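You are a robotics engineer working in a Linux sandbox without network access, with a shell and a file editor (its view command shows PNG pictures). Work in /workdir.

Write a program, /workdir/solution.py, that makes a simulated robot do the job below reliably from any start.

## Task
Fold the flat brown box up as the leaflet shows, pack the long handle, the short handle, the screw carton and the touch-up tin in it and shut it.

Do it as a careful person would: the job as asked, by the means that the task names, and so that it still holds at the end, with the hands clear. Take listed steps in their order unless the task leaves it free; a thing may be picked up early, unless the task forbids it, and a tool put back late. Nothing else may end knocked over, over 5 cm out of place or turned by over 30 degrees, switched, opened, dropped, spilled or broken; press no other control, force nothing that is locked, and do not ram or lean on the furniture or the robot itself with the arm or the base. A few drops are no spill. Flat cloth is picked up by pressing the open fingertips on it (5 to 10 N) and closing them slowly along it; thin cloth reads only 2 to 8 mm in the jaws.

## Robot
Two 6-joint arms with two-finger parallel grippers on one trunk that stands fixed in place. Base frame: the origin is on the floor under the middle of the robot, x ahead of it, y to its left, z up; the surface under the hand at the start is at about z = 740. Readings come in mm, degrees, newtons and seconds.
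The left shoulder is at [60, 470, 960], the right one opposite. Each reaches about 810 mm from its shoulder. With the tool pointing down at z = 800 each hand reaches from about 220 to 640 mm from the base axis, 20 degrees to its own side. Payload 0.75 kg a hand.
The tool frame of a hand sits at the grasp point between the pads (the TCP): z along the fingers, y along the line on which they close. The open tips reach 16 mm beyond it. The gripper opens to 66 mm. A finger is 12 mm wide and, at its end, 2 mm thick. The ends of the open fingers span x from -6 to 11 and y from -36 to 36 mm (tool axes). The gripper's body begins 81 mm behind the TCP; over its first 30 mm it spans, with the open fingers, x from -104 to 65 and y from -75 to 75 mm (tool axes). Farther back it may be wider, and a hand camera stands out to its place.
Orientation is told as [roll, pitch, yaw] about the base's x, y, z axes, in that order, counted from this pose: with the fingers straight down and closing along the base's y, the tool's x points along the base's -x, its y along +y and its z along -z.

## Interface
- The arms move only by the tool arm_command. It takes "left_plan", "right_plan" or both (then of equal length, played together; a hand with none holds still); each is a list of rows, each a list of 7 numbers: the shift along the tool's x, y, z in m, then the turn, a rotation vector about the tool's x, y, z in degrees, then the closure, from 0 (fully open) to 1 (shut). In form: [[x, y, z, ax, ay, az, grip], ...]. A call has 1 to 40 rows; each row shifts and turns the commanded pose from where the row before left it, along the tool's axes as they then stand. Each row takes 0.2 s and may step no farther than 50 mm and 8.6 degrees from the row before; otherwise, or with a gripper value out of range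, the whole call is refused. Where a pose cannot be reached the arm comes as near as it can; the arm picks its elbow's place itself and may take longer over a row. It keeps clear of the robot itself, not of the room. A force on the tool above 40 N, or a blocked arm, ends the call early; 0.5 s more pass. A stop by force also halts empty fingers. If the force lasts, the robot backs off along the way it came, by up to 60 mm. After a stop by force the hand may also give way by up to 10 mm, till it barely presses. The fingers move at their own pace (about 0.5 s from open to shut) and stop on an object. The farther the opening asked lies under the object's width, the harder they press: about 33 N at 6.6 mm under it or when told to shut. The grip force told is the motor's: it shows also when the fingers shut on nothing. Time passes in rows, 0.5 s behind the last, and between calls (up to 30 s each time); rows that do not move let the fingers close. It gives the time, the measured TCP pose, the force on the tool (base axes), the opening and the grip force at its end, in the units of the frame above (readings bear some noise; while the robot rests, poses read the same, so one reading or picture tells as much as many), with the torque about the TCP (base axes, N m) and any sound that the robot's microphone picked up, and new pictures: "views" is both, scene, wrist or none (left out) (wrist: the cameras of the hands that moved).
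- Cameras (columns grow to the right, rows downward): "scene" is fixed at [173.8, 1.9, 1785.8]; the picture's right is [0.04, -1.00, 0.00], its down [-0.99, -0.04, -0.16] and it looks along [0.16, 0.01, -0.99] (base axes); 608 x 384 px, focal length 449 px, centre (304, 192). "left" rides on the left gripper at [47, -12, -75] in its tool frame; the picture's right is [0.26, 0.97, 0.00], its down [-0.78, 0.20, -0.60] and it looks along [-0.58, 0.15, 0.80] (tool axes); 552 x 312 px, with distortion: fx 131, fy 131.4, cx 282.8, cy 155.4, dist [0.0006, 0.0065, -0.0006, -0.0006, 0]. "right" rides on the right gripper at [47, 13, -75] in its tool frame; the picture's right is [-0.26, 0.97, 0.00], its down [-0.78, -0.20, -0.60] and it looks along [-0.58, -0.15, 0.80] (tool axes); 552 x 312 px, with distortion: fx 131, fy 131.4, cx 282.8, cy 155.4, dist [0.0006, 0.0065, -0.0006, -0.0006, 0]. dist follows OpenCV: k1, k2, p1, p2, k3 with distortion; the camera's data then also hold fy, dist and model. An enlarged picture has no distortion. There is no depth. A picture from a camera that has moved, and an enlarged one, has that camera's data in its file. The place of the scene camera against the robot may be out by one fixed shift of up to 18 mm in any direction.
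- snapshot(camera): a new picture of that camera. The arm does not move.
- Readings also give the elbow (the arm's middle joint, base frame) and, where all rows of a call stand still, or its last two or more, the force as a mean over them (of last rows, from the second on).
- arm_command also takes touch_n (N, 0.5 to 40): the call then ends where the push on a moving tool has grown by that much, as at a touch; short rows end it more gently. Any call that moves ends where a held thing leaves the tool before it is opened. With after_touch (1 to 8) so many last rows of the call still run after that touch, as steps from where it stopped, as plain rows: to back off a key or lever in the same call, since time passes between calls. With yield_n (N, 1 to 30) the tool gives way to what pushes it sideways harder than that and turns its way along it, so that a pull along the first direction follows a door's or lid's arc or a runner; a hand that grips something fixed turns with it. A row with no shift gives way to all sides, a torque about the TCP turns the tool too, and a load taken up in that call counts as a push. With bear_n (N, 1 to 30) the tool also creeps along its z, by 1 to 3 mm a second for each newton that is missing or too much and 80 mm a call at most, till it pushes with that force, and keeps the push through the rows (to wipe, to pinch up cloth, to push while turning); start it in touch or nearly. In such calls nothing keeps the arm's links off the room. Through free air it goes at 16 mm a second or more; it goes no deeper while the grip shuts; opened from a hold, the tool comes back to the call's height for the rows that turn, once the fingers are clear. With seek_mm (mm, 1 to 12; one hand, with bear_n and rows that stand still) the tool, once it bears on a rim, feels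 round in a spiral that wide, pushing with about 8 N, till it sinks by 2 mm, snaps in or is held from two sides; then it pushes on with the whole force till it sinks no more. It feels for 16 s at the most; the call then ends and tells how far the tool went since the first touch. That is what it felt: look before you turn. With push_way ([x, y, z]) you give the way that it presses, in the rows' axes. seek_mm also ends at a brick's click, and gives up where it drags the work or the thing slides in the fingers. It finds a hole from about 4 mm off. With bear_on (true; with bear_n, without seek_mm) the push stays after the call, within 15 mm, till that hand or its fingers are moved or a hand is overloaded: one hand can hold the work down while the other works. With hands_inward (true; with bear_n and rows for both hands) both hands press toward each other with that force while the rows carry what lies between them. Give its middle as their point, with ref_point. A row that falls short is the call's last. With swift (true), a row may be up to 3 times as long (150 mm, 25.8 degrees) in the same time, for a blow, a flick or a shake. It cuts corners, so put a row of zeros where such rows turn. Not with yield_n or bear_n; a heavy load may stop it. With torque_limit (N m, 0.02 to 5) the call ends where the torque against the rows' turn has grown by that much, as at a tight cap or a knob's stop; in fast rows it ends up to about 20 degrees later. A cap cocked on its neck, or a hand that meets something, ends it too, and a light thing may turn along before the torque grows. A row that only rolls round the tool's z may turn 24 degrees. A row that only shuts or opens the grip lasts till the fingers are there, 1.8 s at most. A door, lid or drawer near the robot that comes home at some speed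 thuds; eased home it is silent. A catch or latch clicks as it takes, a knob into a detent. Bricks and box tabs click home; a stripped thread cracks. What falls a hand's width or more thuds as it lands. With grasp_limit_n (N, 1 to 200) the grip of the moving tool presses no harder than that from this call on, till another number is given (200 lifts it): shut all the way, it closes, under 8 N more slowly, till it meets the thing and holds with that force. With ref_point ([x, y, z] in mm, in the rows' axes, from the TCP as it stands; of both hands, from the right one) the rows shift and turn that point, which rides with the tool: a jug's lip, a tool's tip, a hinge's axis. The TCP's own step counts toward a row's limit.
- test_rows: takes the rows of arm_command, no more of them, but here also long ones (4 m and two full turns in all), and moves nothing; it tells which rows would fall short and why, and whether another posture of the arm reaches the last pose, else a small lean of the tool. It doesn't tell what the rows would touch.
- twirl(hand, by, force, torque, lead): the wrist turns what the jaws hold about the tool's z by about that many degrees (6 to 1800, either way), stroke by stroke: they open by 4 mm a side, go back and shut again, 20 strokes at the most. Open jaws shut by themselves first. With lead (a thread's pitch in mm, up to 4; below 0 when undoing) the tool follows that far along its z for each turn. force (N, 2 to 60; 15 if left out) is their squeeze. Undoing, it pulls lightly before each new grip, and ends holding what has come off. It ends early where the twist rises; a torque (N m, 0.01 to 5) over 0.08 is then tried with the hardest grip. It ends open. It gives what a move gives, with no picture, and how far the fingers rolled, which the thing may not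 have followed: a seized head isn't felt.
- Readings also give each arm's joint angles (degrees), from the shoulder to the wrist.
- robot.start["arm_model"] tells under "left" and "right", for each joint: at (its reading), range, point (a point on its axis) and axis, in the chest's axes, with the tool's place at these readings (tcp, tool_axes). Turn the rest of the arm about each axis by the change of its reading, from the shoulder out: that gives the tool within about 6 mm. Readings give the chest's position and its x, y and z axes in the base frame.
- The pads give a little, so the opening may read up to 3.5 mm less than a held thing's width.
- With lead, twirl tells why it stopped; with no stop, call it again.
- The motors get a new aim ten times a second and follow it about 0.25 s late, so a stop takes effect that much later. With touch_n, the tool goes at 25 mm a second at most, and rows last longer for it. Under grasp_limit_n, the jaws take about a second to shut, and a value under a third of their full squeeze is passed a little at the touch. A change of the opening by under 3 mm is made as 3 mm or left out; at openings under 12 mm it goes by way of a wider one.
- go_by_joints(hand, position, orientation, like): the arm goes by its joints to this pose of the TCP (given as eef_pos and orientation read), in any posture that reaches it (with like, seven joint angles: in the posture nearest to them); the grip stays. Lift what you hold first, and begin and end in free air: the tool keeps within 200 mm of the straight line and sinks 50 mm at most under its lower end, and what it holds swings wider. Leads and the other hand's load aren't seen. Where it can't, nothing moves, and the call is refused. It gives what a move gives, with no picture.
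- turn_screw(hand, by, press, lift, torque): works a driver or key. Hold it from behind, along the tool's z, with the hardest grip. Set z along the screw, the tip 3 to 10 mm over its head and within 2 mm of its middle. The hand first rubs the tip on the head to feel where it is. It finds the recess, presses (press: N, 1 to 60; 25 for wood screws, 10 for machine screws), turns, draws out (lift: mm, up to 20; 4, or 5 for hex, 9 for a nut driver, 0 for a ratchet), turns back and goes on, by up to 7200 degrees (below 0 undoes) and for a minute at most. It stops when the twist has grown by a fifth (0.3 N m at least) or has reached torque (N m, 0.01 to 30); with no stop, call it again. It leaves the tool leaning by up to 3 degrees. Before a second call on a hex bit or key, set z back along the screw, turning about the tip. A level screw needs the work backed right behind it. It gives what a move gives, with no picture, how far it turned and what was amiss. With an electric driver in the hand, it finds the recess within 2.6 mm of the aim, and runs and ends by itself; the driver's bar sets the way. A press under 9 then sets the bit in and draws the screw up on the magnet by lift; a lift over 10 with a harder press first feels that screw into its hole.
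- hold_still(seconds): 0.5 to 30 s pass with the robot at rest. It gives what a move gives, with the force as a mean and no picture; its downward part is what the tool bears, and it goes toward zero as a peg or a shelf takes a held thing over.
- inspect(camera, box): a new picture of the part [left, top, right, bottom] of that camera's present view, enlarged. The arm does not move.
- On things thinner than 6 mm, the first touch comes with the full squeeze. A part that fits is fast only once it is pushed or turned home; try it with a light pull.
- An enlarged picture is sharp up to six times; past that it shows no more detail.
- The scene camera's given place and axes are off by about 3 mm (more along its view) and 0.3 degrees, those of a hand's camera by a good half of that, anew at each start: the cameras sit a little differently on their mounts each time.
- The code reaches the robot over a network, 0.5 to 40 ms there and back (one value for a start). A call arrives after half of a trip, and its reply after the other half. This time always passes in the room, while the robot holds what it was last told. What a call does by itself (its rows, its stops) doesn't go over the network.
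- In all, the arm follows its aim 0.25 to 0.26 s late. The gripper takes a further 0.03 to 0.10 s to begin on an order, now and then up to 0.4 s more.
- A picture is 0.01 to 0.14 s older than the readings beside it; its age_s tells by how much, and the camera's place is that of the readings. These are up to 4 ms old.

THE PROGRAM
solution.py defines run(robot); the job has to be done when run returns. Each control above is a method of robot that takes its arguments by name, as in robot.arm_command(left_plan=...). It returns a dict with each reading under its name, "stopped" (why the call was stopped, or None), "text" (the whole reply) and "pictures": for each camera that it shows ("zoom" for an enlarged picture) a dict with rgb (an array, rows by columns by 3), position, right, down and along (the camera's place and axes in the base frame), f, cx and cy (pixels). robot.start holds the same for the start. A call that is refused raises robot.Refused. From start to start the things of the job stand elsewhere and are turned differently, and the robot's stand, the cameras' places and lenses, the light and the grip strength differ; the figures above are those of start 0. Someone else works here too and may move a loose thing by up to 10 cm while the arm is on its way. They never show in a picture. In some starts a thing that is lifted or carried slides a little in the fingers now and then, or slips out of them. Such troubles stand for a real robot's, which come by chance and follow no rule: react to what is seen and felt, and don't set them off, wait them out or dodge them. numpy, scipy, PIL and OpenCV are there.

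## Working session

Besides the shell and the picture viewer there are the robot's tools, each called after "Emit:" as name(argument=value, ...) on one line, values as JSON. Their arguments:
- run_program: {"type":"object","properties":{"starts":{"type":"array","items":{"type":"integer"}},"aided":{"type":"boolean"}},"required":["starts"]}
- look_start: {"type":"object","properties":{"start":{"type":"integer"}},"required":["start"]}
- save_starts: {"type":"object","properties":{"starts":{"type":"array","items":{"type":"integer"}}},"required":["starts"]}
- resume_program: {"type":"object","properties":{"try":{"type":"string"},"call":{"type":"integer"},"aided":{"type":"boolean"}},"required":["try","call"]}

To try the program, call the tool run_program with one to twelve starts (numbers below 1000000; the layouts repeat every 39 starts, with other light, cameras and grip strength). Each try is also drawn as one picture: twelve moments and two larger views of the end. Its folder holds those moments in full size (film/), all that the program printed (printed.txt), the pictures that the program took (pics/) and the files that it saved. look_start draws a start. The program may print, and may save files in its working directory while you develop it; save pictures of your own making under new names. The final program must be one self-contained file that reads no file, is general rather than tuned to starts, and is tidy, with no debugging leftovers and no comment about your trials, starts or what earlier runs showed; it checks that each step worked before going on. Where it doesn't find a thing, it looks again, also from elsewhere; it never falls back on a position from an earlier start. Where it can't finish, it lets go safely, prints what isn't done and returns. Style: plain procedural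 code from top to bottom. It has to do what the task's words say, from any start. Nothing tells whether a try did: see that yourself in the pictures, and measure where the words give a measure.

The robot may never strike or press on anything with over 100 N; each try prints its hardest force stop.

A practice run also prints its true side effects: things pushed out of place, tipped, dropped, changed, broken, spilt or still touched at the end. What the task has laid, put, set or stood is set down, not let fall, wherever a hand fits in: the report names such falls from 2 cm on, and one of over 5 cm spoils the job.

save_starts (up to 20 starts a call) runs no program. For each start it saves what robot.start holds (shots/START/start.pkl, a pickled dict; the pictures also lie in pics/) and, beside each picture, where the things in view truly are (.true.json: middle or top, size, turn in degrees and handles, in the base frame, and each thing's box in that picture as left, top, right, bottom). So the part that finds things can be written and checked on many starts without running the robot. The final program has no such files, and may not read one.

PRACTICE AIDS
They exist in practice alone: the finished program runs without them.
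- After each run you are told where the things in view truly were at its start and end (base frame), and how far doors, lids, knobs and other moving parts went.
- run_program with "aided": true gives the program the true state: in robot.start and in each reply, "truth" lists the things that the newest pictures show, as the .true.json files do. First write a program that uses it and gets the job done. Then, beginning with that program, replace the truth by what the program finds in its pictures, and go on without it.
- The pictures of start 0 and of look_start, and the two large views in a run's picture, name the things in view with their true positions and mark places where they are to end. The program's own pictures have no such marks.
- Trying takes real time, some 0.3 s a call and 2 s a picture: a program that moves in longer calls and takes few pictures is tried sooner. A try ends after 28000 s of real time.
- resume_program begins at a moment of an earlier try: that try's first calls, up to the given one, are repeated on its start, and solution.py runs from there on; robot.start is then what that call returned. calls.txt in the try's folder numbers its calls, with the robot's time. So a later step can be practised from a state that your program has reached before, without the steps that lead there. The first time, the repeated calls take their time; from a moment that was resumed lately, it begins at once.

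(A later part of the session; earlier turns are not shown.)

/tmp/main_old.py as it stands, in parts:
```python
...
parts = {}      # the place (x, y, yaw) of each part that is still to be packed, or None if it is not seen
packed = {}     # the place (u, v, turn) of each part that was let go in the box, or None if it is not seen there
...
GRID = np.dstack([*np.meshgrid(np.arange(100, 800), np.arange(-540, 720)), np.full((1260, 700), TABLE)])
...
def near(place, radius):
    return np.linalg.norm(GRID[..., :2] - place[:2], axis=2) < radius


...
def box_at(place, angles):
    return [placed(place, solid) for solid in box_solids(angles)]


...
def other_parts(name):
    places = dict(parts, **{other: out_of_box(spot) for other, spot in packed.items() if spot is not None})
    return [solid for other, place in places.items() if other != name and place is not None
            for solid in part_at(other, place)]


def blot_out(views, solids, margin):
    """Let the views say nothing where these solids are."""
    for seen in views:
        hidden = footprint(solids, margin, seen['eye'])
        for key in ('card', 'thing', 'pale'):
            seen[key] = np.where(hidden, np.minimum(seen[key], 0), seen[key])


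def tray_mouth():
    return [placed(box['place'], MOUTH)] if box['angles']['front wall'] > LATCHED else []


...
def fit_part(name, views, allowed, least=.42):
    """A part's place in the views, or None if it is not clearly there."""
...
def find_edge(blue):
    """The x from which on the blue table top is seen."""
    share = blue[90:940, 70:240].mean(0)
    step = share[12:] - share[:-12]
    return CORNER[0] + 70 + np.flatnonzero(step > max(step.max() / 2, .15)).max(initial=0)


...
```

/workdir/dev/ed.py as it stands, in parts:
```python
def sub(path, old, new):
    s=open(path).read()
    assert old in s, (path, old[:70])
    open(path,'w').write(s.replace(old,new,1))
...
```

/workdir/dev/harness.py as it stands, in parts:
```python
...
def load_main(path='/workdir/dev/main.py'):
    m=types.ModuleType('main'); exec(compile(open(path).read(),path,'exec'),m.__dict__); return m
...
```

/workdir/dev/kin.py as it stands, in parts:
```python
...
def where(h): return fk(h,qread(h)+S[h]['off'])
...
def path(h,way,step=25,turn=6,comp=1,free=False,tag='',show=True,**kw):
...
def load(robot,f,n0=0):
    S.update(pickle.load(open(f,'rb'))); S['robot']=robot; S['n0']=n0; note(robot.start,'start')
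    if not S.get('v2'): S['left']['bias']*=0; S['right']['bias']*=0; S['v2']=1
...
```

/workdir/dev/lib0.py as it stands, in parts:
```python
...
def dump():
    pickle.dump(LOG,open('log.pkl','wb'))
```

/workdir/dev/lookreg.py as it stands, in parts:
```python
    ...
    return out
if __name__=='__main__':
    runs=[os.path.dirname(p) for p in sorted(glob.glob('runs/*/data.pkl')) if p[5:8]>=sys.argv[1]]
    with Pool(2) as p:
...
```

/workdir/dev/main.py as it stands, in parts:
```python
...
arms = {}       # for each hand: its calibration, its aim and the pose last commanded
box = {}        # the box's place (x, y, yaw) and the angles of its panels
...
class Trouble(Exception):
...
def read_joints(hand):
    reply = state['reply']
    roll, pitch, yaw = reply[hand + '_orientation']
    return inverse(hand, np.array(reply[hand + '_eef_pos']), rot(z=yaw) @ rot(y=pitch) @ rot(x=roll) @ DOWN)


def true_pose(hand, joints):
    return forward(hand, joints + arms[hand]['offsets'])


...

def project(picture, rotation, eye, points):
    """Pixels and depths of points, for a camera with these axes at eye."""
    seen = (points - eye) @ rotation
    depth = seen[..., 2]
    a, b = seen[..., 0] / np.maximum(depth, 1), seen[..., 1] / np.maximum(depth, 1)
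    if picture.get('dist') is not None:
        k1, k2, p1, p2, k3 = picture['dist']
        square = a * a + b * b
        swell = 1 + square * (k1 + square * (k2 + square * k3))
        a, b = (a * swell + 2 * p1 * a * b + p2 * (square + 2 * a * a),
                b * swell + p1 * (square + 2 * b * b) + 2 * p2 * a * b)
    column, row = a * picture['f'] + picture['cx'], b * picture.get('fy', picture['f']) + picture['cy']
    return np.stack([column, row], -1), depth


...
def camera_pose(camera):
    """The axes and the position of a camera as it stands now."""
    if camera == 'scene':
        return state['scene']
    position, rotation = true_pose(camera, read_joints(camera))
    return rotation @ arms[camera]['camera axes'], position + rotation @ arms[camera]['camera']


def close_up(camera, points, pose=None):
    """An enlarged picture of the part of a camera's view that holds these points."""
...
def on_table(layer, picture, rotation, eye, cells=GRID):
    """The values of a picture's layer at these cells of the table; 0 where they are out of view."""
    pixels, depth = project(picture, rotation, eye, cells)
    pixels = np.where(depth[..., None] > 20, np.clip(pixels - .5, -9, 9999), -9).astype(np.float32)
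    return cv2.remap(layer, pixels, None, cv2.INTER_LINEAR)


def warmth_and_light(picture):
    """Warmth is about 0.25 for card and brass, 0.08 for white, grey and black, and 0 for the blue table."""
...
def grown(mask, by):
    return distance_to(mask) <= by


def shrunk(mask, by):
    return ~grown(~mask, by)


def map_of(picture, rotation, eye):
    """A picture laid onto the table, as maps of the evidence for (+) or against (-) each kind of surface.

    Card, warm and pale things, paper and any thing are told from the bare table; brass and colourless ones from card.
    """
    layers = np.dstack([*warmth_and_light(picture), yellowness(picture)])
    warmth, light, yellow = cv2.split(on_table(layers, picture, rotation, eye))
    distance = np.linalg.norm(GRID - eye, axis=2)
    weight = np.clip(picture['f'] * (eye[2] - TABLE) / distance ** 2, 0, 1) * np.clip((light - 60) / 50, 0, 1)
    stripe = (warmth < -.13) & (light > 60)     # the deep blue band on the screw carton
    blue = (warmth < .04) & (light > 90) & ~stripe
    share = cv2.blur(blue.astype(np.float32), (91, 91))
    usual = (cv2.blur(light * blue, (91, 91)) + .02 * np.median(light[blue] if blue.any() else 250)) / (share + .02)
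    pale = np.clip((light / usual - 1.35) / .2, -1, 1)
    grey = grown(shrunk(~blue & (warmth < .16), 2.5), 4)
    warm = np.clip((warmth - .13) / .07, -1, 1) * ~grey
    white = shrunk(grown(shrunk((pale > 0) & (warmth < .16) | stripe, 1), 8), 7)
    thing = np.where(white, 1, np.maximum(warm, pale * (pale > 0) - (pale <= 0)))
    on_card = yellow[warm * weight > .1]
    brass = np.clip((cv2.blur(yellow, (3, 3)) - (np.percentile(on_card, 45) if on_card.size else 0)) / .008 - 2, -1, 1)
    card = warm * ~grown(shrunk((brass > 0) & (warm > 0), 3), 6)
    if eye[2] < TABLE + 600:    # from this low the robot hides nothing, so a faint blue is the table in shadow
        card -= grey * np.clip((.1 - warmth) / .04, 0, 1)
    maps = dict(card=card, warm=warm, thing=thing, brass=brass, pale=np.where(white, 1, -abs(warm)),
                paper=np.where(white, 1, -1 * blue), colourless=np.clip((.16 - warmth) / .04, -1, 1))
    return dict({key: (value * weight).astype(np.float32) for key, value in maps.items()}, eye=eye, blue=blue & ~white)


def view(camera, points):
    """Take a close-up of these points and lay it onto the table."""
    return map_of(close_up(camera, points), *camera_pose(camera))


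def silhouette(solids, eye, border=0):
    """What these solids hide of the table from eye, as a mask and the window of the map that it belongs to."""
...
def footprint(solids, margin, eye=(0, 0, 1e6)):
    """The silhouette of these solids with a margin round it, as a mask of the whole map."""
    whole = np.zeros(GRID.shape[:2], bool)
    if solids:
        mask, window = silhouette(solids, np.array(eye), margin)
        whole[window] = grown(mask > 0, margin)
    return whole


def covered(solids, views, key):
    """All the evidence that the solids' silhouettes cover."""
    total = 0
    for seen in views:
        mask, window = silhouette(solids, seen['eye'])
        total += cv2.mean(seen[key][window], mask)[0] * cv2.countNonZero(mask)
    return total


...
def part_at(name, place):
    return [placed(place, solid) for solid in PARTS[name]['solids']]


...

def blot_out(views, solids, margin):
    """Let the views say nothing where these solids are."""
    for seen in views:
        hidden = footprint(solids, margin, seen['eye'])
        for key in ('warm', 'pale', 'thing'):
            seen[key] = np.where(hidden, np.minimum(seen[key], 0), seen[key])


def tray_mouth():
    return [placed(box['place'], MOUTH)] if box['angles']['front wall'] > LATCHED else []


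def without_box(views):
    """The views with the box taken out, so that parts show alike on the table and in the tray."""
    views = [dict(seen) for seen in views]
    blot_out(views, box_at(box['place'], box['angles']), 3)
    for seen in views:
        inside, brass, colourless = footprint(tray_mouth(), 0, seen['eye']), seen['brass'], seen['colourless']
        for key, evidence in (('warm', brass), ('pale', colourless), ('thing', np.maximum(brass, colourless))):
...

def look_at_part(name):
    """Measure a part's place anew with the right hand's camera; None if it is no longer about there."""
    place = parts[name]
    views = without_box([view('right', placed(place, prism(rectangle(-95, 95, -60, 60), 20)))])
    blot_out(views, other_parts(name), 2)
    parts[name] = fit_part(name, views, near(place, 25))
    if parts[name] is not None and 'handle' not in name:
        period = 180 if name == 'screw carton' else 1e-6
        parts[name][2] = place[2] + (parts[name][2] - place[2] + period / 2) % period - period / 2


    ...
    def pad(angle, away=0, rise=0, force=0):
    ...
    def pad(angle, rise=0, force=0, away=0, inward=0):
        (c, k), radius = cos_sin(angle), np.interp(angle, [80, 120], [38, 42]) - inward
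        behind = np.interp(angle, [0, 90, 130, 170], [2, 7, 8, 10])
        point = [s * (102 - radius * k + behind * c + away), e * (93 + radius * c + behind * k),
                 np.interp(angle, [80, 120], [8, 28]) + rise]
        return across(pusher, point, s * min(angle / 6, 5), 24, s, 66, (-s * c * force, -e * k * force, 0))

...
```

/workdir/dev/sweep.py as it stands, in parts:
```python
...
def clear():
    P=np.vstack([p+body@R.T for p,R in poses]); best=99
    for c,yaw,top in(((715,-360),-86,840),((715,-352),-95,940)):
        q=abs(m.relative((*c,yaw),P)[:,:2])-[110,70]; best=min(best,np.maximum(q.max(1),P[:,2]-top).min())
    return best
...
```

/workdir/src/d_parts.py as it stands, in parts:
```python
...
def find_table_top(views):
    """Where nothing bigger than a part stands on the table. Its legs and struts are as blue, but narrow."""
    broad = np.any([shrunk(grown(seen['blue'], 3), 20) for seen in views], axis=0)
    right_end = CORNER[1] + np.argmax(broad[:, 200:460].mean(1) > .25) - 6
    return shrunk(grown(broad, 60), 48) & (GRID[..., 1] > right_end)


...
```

View /workdir/dev/refit.png

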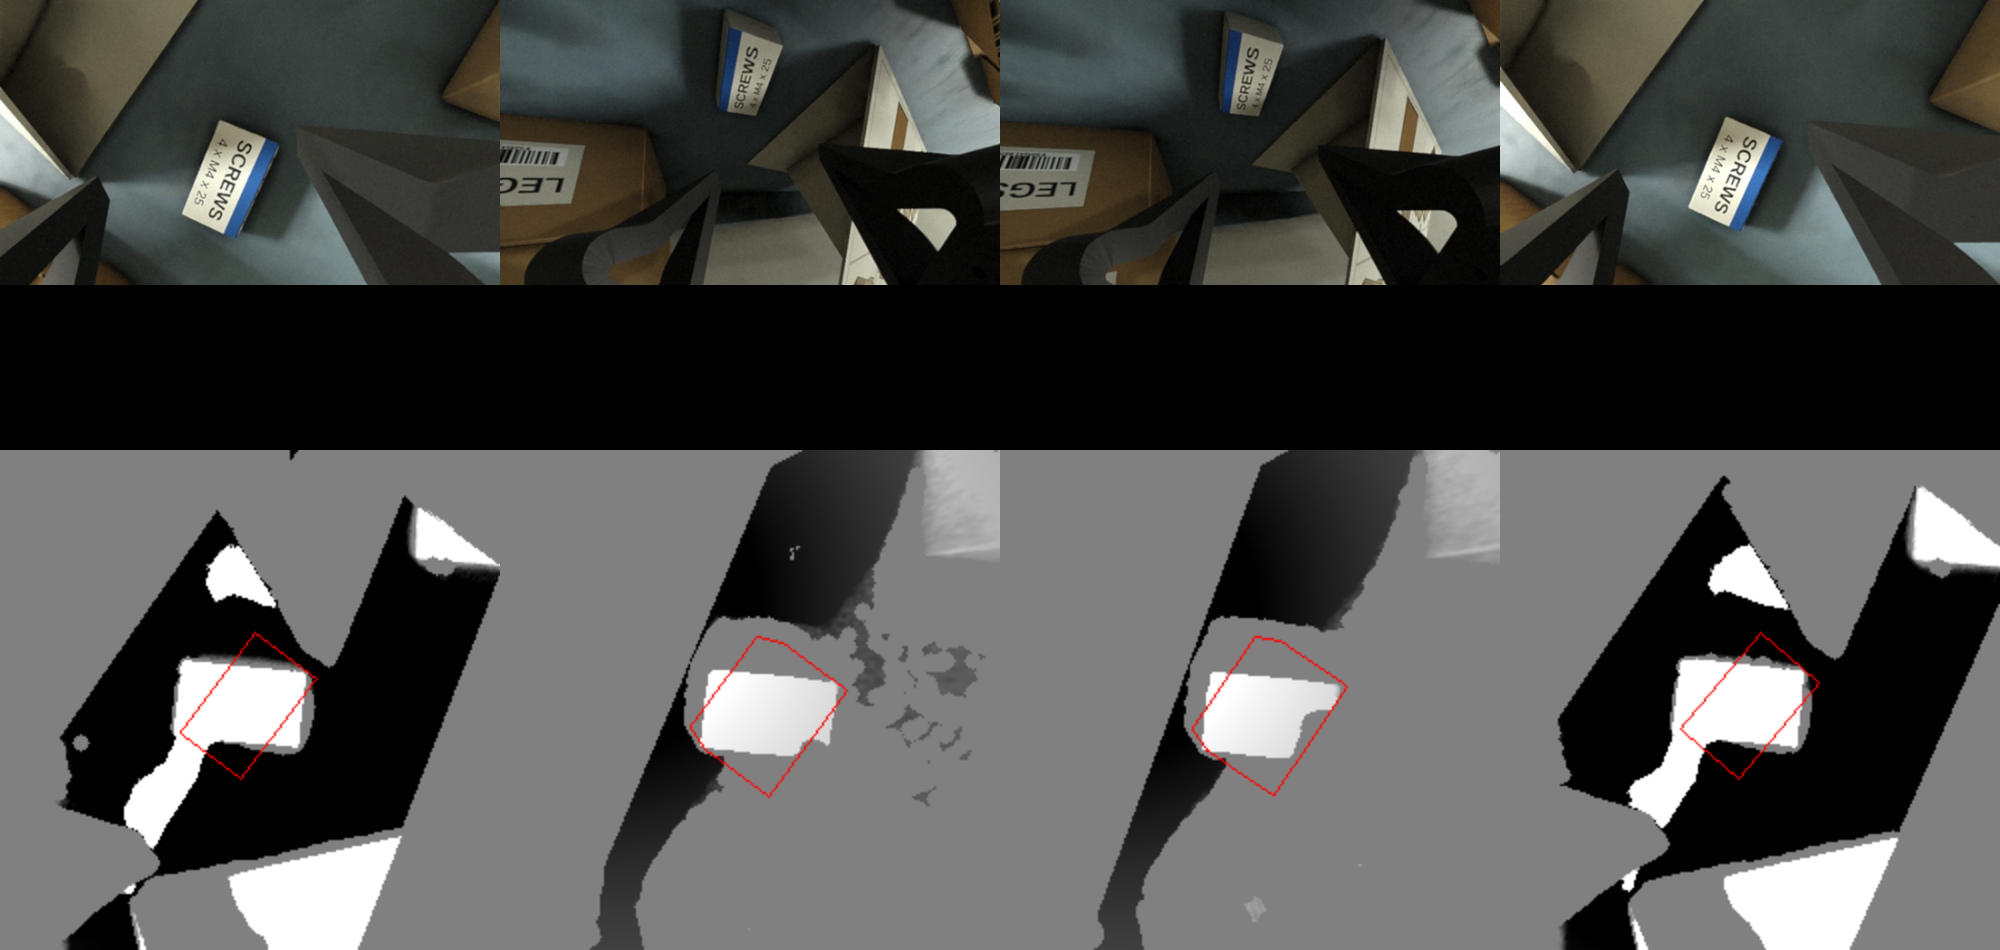

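```bash
cd /workdir; cat > dev/shadowstat.py <<'EOF'
"warmth against light for bare table and for the fingers, in the right hand's survey views"
import sys,glob,pickle,os; sys.path.insert(0,'/workdir/dev')
from harness import *
import cv2
m=load_main(); tiles=[]
for run in sys.argv[1:]:
    D=pickle.load(open(f'runs/{run}/data.pkl','rb')); r=[x for x in D if x['kind']=='survey'][0]; row=[]
    for pic,R,eye in r['shots'][:3]:
        w,l=m.warmth_and_light(pic); w=cv2.GaussianBlur(w,(0,0),2)
        im=cv2.resize(np.clip(pic['rgb']*2.,0,255).astype(np.uint8),(320,200))
        c=np.zeros(w.shape+(3,),np.uint8)
        for lo,hi,col in((-9,.04,(0,0,255)),(.04,.06,(0,160,255)),(.06,.08,(0,200,0)),(.08,.1,(255,255,0)),(.1,.16,(255,120,0)),(.16,9,(255,0,0))): c[(w>=lo)&(w<hi)]=col
        c[l<90]=c[l<90]*.6; c[l<60]=c[l<60]*.5
        row+= [im,cv2.resize(c,(320,200),interpolation=cv2.INTER_NEAREST)]
    tiles.append(np.hstack(row))
cv2.imwrite('dev/refit.png',np.vstack(tiles)[...,::-1])
EOF
python3 dev/shadowstat.py 105_start272 105_start244 105_start250 103_start251 102_start281 097_start222 102_start239
```

```text
(no output)
```

View /workdir/dev/refit.png

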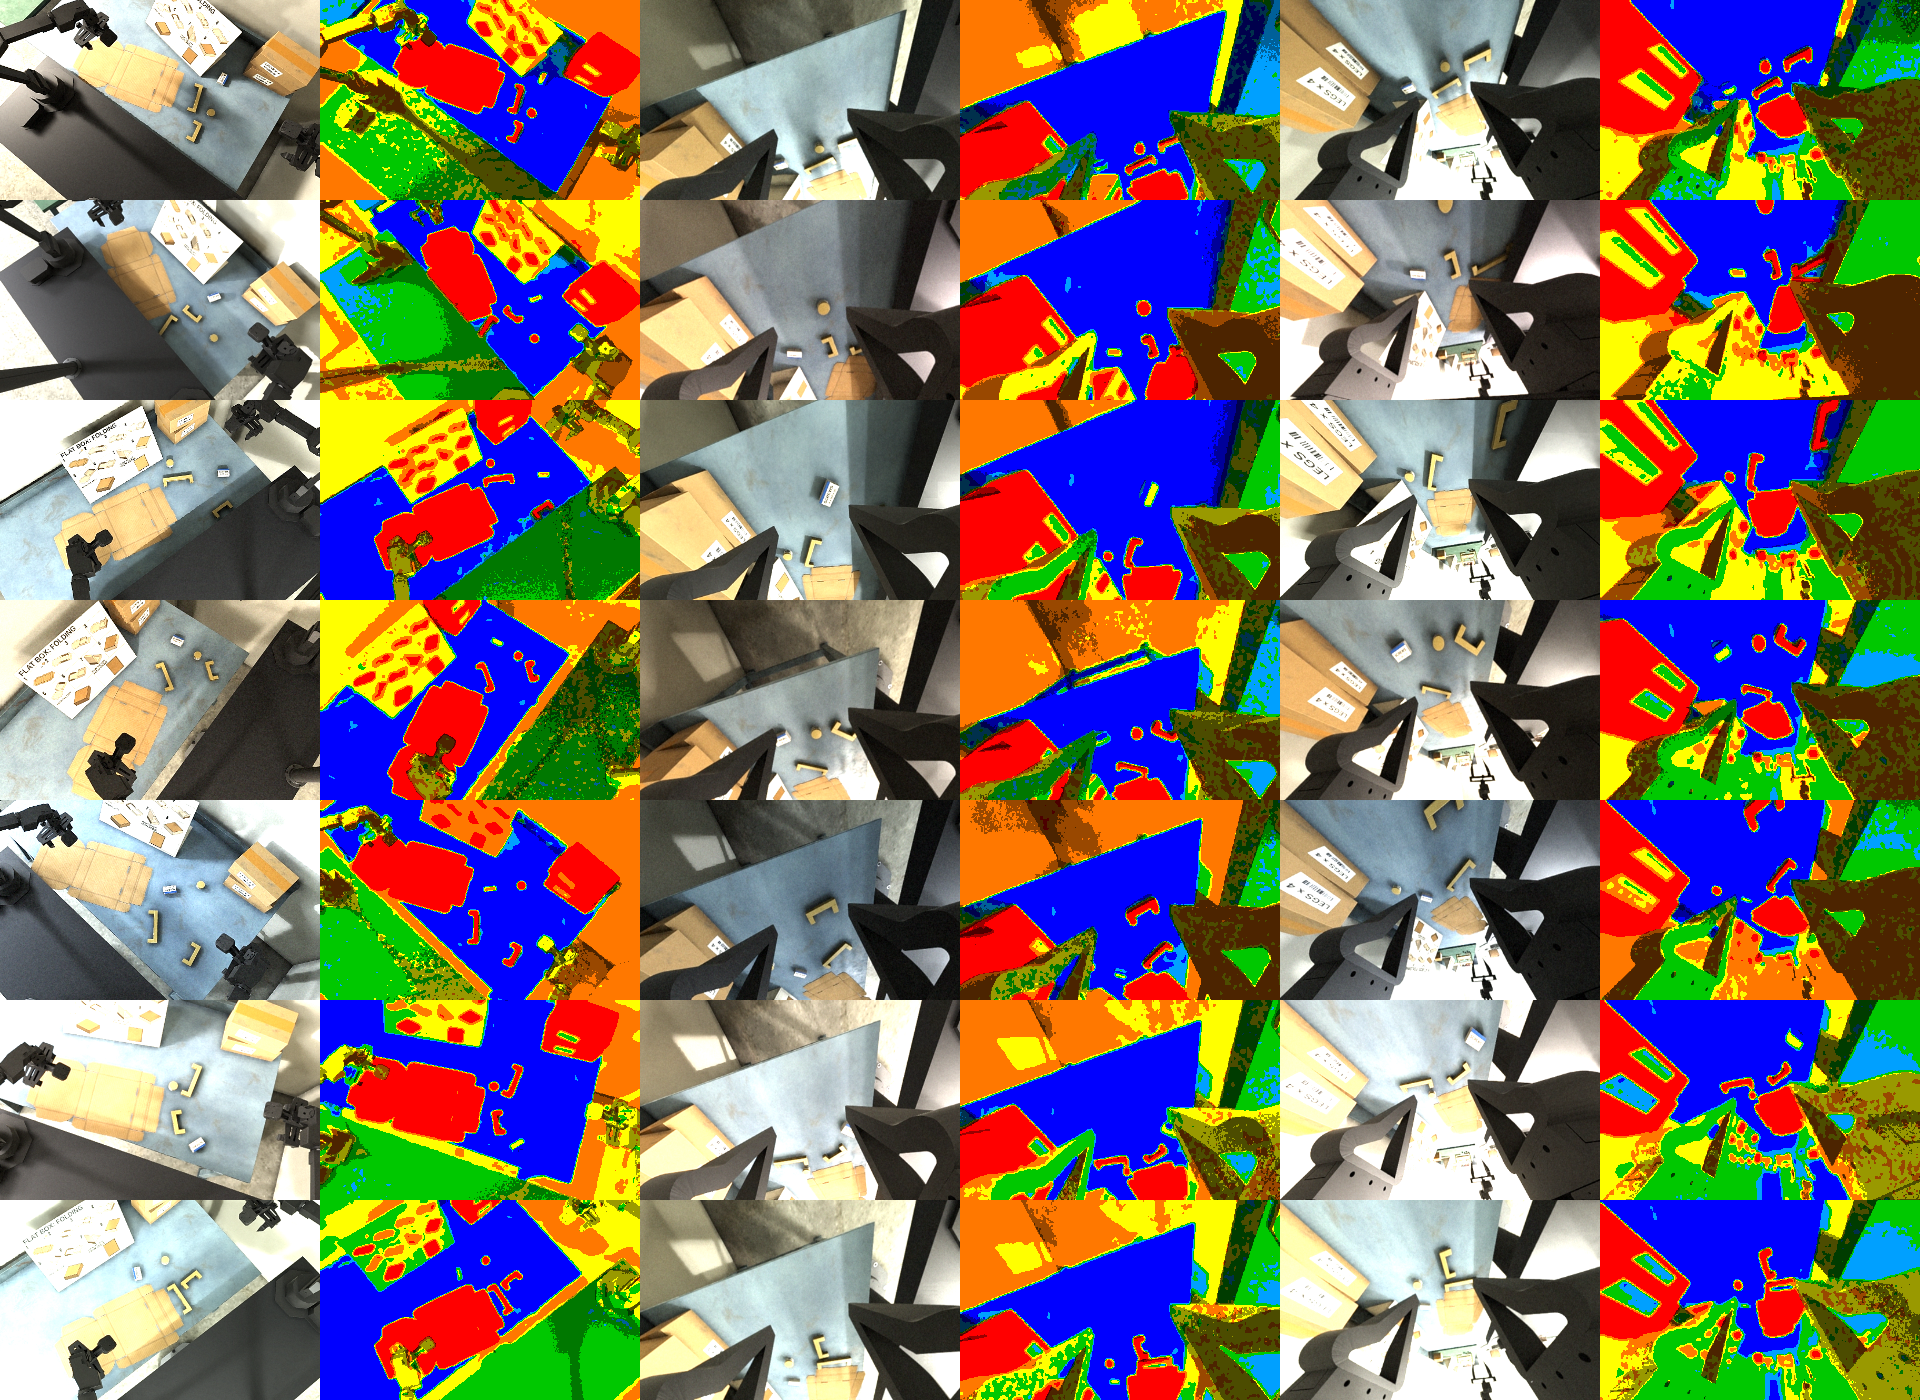

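```bash
cd /workdir; cp dev/main.py dev/main_old.py; cat > dev/partlib.py <<'EOF'
"stored surveys and close looks, replayed through a given build"
import sys,glob,pickle,os; sys.path.insert(0,'/workdir/dev')
from harness import *
import cv2
def replay_view(m,shot,arms):
    pic,R,eye=shot; cam='scene' if eye[2]>1400 else 'right'; m.arms.update(arms)
    m.close_up=lambda *a:pic; m.camera_pose=lambda c:(R,eye); m.read_joints=lambda h:None
    if cam!='scene':
        rot=R@arms[cam]['camera axes'].T; m.true_pose=lambda h,j:(eye-rot@arms[cam]['camera'],rot)
    return m.view(cam,None)
def records(run):
    D=pickle.load(open(f'runs/{run}/data.pkl','rb')); cks=sorted(int(p.split('ck')[-1][:-4]) for p in glob.glob(f'runs/{run}/ck*.pkl'))
    for i,r in enumerate(D):
        if r['kind'] in('survey','look_at_part'):
            n=max(c for c in cks if c<=r['n']); ck=pickle.load(open(f'runs/{run}/ck{n}.pkl','rb'))
            if isinstance(ck['packed'],dict): yield dict(r,arms=ck['arms'],packed=ck['packed'],believed=ck['parts'],bias=ck['state'].get('bias',np.zeros(3)))
def truth(r,n): return np.array([*r['T'][n]['centre'][:2],r['T'][n]['yaw']])
def show(m,r,place,name=None,keys=('thing',),size=250):
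    V=m.without_box([replay_view(m,s,r['arms']) for s in r['shots']]); tiles=[]
    for (pic,R,eye),v in zip(r['shots'],V):
        x,y=(np.array(place[:2])-m.CORNER).astype(int)
        crop=lambda g:cv2.resize(np.pad(g,((100,100),(100,100),(0,0)))[y:y+200,x:x+200],(size,size))
        row=[crop(np.clip(m.on_table(pic['rgb'],pic,R,eye)*1.8,0,255).astype(np.uint8))]
        for key in keys:
            g=np.dstack([128+127*np.clip(v[key],-1,1)]*3).astype(np.uint8)
            if name: cv2.drawContours(g,cv2.findContours(m.footprint(m.part_at(name,place),0,eye).astype(np.uint8),cv2.RETR_LIST,cv2.CHAIN_APPROX_NONE)[0],-1,(255,0,0),1)
            row.append(crop(g))
        tiles.append(np.vstack(row))
    return tiles
def montage(m,cases,width=8,size=200):
    tiles=[]
    for run,n,place,name in cases:
        r=[r for r in records(run) if r['n']==n][0]; m.box.update(r['before'])
        tiles+=show(m,r,truth(r,name) if place is None else place,name,size=size)[:4]
    tiles+=[tiles[0]*0]*(-len(tiles)%width)
    cv2.imwrite('/workdir/dev/refit.png',np.vstack([np.hstack(tiles[i:i+width]) for i in range(0,len(tiles),width)])[...,::-1])
EOF
python3 - <<'EOF'
import sys; sys.path.insert(0,'dev')
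from partlib import *
m=load_main(); c='screw carton'
montage(m,[('103_start251',325,[210,-247,-90],c),('097_start222',326,[210,-228,-92],c),('098_start230',334,[169,-48,-90],c),('102_start281',319,[197,-240,-85],c)])
EOF
```

```text
(no output)
```

View /workdir/dev/refit.png

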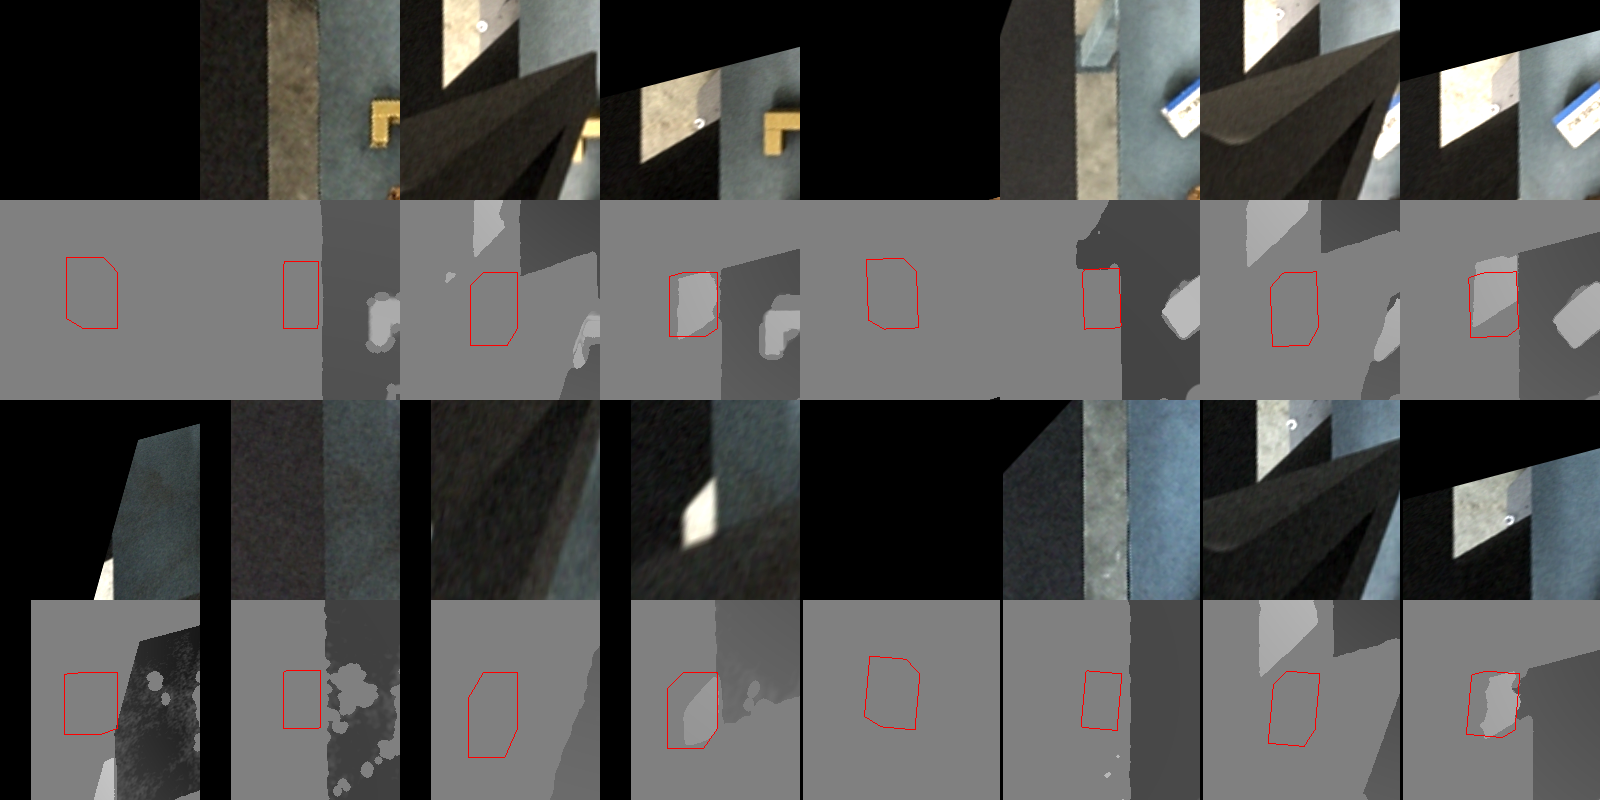

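```bash
cd /workdir; cat > dev/partreg.py <<'EOF'
"partreg.py build out: marks and errors of part fits in stored surveys and close looks"
import sys; sys.path.insert(0,'/workdir/dev')
from partlib import *
from multiprocessing import Pool
def one(run):
    cv2.setNumThreads(1); m=load_main(sys.argv[1]); out=[]; last={}; se,ag=m.search,m.agreement; seen=0
    def se2(*a): x=se(*a); last['score']=float(x[1]); return x
    def ag2(s,*a): last['sure']=float(ag(s,*a)); return last['sure']
    cl=m.climb
    def cl2(*a): last['p']=cl(*a); return last['p']
    m.search,m.agreement,m.climb=se2,ag2,cl2
    def fit(n,V,allowed): m.fit_part(n,V,allowed); return last['p'].copy(),last['score'],last['sure']
    for r in records(run):
        m.box.update(r['before']); m.packed.clear(); m.packed.update(r['packed']); m.parts.update(dict.fromkeys(m.PARTS))
        ok=lambda n:n in r['T'] and r['T'][n]['centre'][2]>700
        if r['kind']=='look_at_part':
            n=r['args'][0]
            if not ok(n) or r['believed'][n] is not None and r['parts'][n] is None and np.linalg.norm(r['believed'][n][:2]-truth(r,n)[:2])>25: continue
            m.parts.update(r['parts']); V=m.without_box([replay_view(m,r['shots'][0],r['arms'])]); m.blot_out(V,m.other_parts(n),2)
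            out.append(dict(kind='look',run=run,n=r['n'],name=n,true=truth(r,n),bias=r['bias'],t=fit(n,V,m.near(truth(r,n),25)))); continue
        names=[n for n in m.PARTS if n not in m.packed and ok(n)]
        if not names or seen>=2: continue
        seen+=1; V=[replay_view(m,s,r['arms']) for s in r['shots'][:4 if m.tray_mouth() else 3]]
        est={n:(r['parts'][n] if r['parts'].get(n) is not None and np.linalg.norm(r['parts'][n][:2]-truth(r,n)[:2])<20 else truth(r,n)) for n in names}
        allowed=(m.GRID[...,0]<720)&~m.footprint(m.box_at(m.box['place'],m.box['angles']),8)|m.footprint(m.tray_mouth(),0)
        rest=m.without_box(V); m.blot_out(rest,m.other_parts(*names),5); empty=[dict(v) for v in rest]
        for n in names: m.blot_out(empty,m.part_at(n,est[n]),6)
        for n in names:
            out.append(dict(kind='survey',run=run,n=r['n'],name=n,true=truth(r,n),bias=r['bias'],t=fit(n,rest,m.near(truth(r,n),25)),g=fit(n,empty,allowed) if n[0]!='l' and n[:2]!='sh' else None,
                            edge=m.find_edge(V),bare=m.find_table_top(V).sum(),leaflet=None))
    return out
if __name__=='__main__':
    runs=[p.split('/')[1] for p in sorted(glob.glob('runs/*/data.pkl')) if p[5:8] in('094','097','098','102','103','105') and '097_start224' not in p]
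    with Pool(2) as p: R=sum(p.map(one,runs,1),[])
    pickle.dump(R,open(sys.argv[2],'wb'))
EOF
cat > dev/partregshow.py <<'EOF'
import pickle,numpy as np,sys
np.set_printoptions(suppress=True,precision=0)
def err(r):
    p=r['t'][0]; per=360 if 'handle' in r['name'] else 180
    return np.linalg.norm(p[:2]-r['true'][:2]-r['bias'][:2]), 0 if 'tin' in r['name'] else abs((p[2]-r['true'][2]+per/2)%per-per/2)
line=lambda r:f"   {r['run']} {r['n']} {r['name']} {r['true']} "+'%.2f/%.2f'%r['t'][1:]+' err %.0f %.0f'%err(r)
for path in sys.argv[1:]:
    R=pickle.load(open(path,'rb')); print('=====',path)
    for kind in('survey','look'):
        for grp in('handle','carton','tin'):
            Q=[r for r in R if r['kind']==kind and grp in r['name']]; E=np.array([err(r) for r in Q]); M=np.array([r['t'][1:] for r in Q])
            print(f"{kind} {grp} n={len(Q)} pos mean {E[:,0].mean():.2f} yaw mean {E[:,1].mean():.2f} p95 {np.percentile(E[:,1],95):.0f} max {E[:,1].max():.0f} score min {M[:,0].min():.2f} p10 {np.percentile(M[:,0],10):.2f} sure min {M[:,1].min():.2f} p10 {np.percentile(M[:,1],10):.2f}")
            for r in Q:
                if err(r)[1]>8 or r['t'][1]<.6 or r['t'][2]<.68: print(line(r))
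    for name in('screw carton','touch-up tin'):
        print('false',name,*['%s %d %s %.2f/%.2f;'%(r['run'],r['n'],r['g'][0][:2],*r['g'][1:]) for r in sorted([r for r in R if r.get('g') and r['name']==name and r['g'][2]>.6],key=lambda r:-r['g'][1])[:4]])
EOF
(time timeout 570 python3 dev/partreg.py dev/main_old.py dev/reg_old.pkl) 2>&1 | tail -5; python3 dev/partregshow.py dev/reg_old.pkl
```

```text
TypeError: 'NoneType' object is not subscriptable

real	8m18.388s
user	16m1.456s
sys	0m12.102sTraceback (most recent call last):
  File "/workdir/dev/partregshow.py", line 8, in <module>
    R=pickle.load(open(path,'rb')); print('=====',path)
                  ~~~~^^^^^^^^^^^
FileNotFoundError: [Errno 2] No such file or directory: 'dev/reg_old.pkl'
```

```bash
cd /workdir; python3 - <<'EOF'
import re
s=open('dev/partreg.py').read()
s=s.replace("if __name__=='__main__':","def safe(run):\n    try: return one(run)\n    except Exception: print(run,traceback.format_exc()[-600:],flush=True); return []\nif __name__=='__main__':").replace("p.map(one,","p.map(safe,")
# crop the maps for the local searches, for speed
s=s.replace("    def se2(*a): x=se(*a); last['score']=float(x[1]); return x","""    def se2(solids,inner,outer,allowed,yaws,cell):
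        rows,cols=np.flatnonzero(allowed.any(1)),np.flatnonzero(allowed.any(0)); y0,x0=max(0,rows[0]-110)//2*2,max(0,cols[0]-110)//2*2
        w=np.s_[y0:(rows[-1]+110)//2*2,x0:(cols[-1]+110)//2*2]; p,sc=se(solids,inner[w],outer[w],allowed[w],yaws,cell); last['score']=float(sc); return p+[x0,y0,0],sc""")
open('dev/partreg.py','w').write(s)
EOF
(time timeout 570 python3 dev/partreg.py dev/main_old.py dev/reg_old.pkl) 2>&1 | tail -25; python3 dev/partregshow.py dev/reg_old.pkl
```

```text
094_start207 ots'][0],r['arms'])]); m.blot_out(V,m.other_parts(n),2)
                                                                                                        ~~~~~~~~~~~~~^^^
  File "dev/main_old.py", line 905, in other_parts
    places = dict(parts, **{name: out_of_box(spot) for name, spot in packed.items()})
                                  ~~~~~~~~~~^^^^^^
  File "dev/main_old.py", line 896, in out_of_box
    return np.r_[placed(box['place'], [*spot[:2], 0])[:2], box['place'][2] + spot[2]]
                                        ~~~~^^^^
TypeError: 'NoneType' object is not subscriptable

094_start209 ots'][0],r['arms'])]); m.blot_out(V,m.other_parts(n),2)
                                                                                                        ~~~~~~~~~~~~~^^^
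  File "dev/main_old.py", line 905, in other_parts
    places = dict(parts, **{name: out_of_box(spot) for name, spot in packed.items()})
                                  ~~~~~~~~~~^^^^^^
  File "dev/main_old.py", line 896, in out_of_box
    return np.r_[placed(box['place'], [*spot[:2], 0])[:2], box['place'][2] + spot[2]]
                                        ~~~~^^^^
TypeError: 'NoneType' object is not subscriptable


real	3m32.168s
user	6m44.510s
sys	0m10.652s
===== dev/reg_old.pkl
survey handle n=136 pos mean 4.01 yaw mean 0.71 p95 2 max 4 score min 0.56 p10 0.78 sure min 0.69 p10 0.88
   105_start244 36 long handle [ 227. -133.   15.] 0.56/0.95 err 4 0
survey carton n=68 pos mean 4.32 yaw mean 2.54 p95 6 max 64 score min 0.46 p10 0.76 sure min 0.62 p10 0.76
   098_start227 32 screw carton [235. -69.  -8.] 0.79/0.84 err 1 10
   105_start272 36 screw carton [ 603. -135. -174.] 0.55/0.79 err 11 13
   105_start272 342 screw carton [ 603. -135. -174.] 0.46/0.69 err 4 64
   105_start283 36 screw carton [ 520. -169.  -21.] 0.86/0.62 err 4 7
survey tin n=68 pos mean 4.45 yaw mean 0.00 p95 0 max 0 score min 0.68 p10 0.87 sure min 0.71 p10 0.85
look handle n=131 pos mean 3.12 yaw mean 4.60 p95 1 max 180 score min 0.66 p10 0.81 sure min 0.89 p10 0.98
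   094_start206 371 long handle [ 399. -210.  179.] 0.86/1.00 err 5 179
   094_start206 416 short handle [ 366. -105.   -4.] 0.85/0.98 err 1 180
   094_start206 427 short handle [ 400. -236.   -1.] 0.92/1.00 err 5 179
look carton n=64 pos mean 3.55 yaw mean 1.61 p95 2 max 55 score min 0.24 p10 0.84 sure min 0.91 p10 1.00
   094_start206 473 screw carton [ 370. -147.   -3.] 0.24/1.00 err 41 1
   105_start272 434 screw carton [ 603. -135. -174.] 0.40/1.00 err 5 2
   105_start272 458 screw carton [ 603. -135. -174.] 0.40/0.98 err 3 55
look tin n=47 pos mean 3.05 yaw mean 0.00 p95 0 max 0 score min 0.92 p10 0.94 sure min 0.93 p10 0.98
false screw carton 097_start222 32 [ 210. -229.] 0.58/0.62; 097_start222 326 [ 210. -228.] 0.58/0.76; 103_start251 325 [ 210. -247.] 0.48/1.00; 102_start239 32 [ 220. -244.] 0.46/0.97;
false touch-up tin 102_start239 32 [ 554. -132.] 0.25/0.91; 097_start222 32 [510. -61.] 0.25/0.99; 098_start231 32 [ 310. -135.] 0.24/1.00; 103_start243 32 [ 635. -204.] 0.24/1.00;
```

```bash
cd /workdir; cat > /tmp/e3.py <<'EOF'
from ed import *
sub(C, '''    blue = (warmth < .04) & (light > 90) & ~stripe
    share =''', '''    bluish, hue = (warmth < .04) & (light > 90) & ~stripe, cv2.blur(warmth, (7, 7))
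    blue = bluish | (hue < .055) & (light > 45) & (light < 130) & ~stripe     # in shadow the table looks less blue
    share =''')
sub(C, '''    pale = np.clip((light / usual - 1.35) / .2, -1, 1)
    grey = grown(shrunk(~blue & (warmth < .16), 2.5), 4)
''', '''    pale = np.where(hue < .03, -1, np.clip((light / usual - 1.35) / .2, -1, 1))
    grey = grown(shrunk(~bluish & (warmth < .16), 2.5), 4)
''')
sub(C, '''    thing = np.where(white, 1, np.maximum(warm, pale * (pale > 0) - (pale <= 0)))
''', '')
sub(C, '''    maps = dict(card=card,''', '''    warm = np.where(blue, -1, warm)
    thing = np.where(white, 1, np.maximum(warm, pale * (pale > 0) - (pale <= 0)))
    maps = dict(card=card,''')
sub(C, '''def view(camera, points):
    """Take a close-up of these points and lay it onto the table."""
    return map_of(close_up(camera, points), *camera_pose(camera))


''', '')
sub(C, '''def covered(solids, views, key):''', '''def blot_out(views, solids, margin):
    """Let the views show no part where these solids are."""
    for seen in views:
        hidden = footprint(solids, margin, seen['eye'])
        for key in ('warm', 'pale', 'thing'):
            seen[key] = np.where(hidden, np.minimum(seen[key], 0), seen[key])


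def view(camera, points):
    """Take a close-up of these points and lay it onto the table."""
    seen = map_of(close_up(camera, points), *camera_pose(camera))
    if camera != 'scene':
        position, rotation = true_pose(camera, read_joints(camera))
        blot_out([seen], position + OPEN_FINGERS @ rotation.T, 2)
    return seen


def covered(solids, views, key):''')
sub(D, '''def blot_out(views, solids, margin):
    """Let the views say nothing where these solids are."""
    for seen in views:
        hidden = footprint(solids, margin, seen['eye'])
        for key in ('warm', 'pale', 'thing'):
            seen[key] = np.where(hidden, np.minimum(seen[key], 0), seen[key])


''', '')
sub(C, "    if solids:\n        mask, window", "    if len(solids):\n        mask, window")
sub(C, '''

def project(picture''', '''OPEN_FINGERS = np.array([[(x, s * y, 16 - back) for back in (0, 70) for x in (-2 - .14 * back, 8 + .21 * back)
                          for y in (33, 36 + .43 * back)] for s in (-1, 1)])   # in tool axes


def project(picture''')
EOF
PYTHONPATH=dev python3 /tmp/e3.py && sh dev/build.sh; awk 'length>120' dev/main.py; sed -n 1,12p src/c_see.py
python3 - <<'EOF'
import sys; sys.path.insert(0,'dev')
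from partlib import *
m=load_main(); c='screw carton'
montage(m,[('105_start272',342,None,c),('105_start272',385,None,c),('105_start272',434,None,c),('105_start272',458,None,c),('105_start272',36,None,c),('105_start244',36,None,'long handle'),('105_start283',36,None,c),('104_start250',574,None,'short handle')])
EOF
```

```text
# ---------------------------------------------------------------- pictures as maps of the table

CORNER = np.array([100, -540])      # maps have 1 mm cells, with x along the columns and y along the rows
GRID = np.dstack([*np.meshgrid(np.arange(100, 800), np.arange(-540, 720)), np.full((1260, 700), TABLE)])
OPEN_FINGERS = np.array([[(x, s * y, 16 - back) for back in (0, 70) for x in (-2 - .14 * back, 8 + .21 * back)
                          for y in (33, 36 + .43 * back)] for s in (-1, 1)])   # in tool axes


def project(picture, rotation, eye, points):
    """Pixels and depths of points, for a camera with these axes at eye."""
    seen = (points - eye) @ rotation
    depth = seen[..., 2]
```

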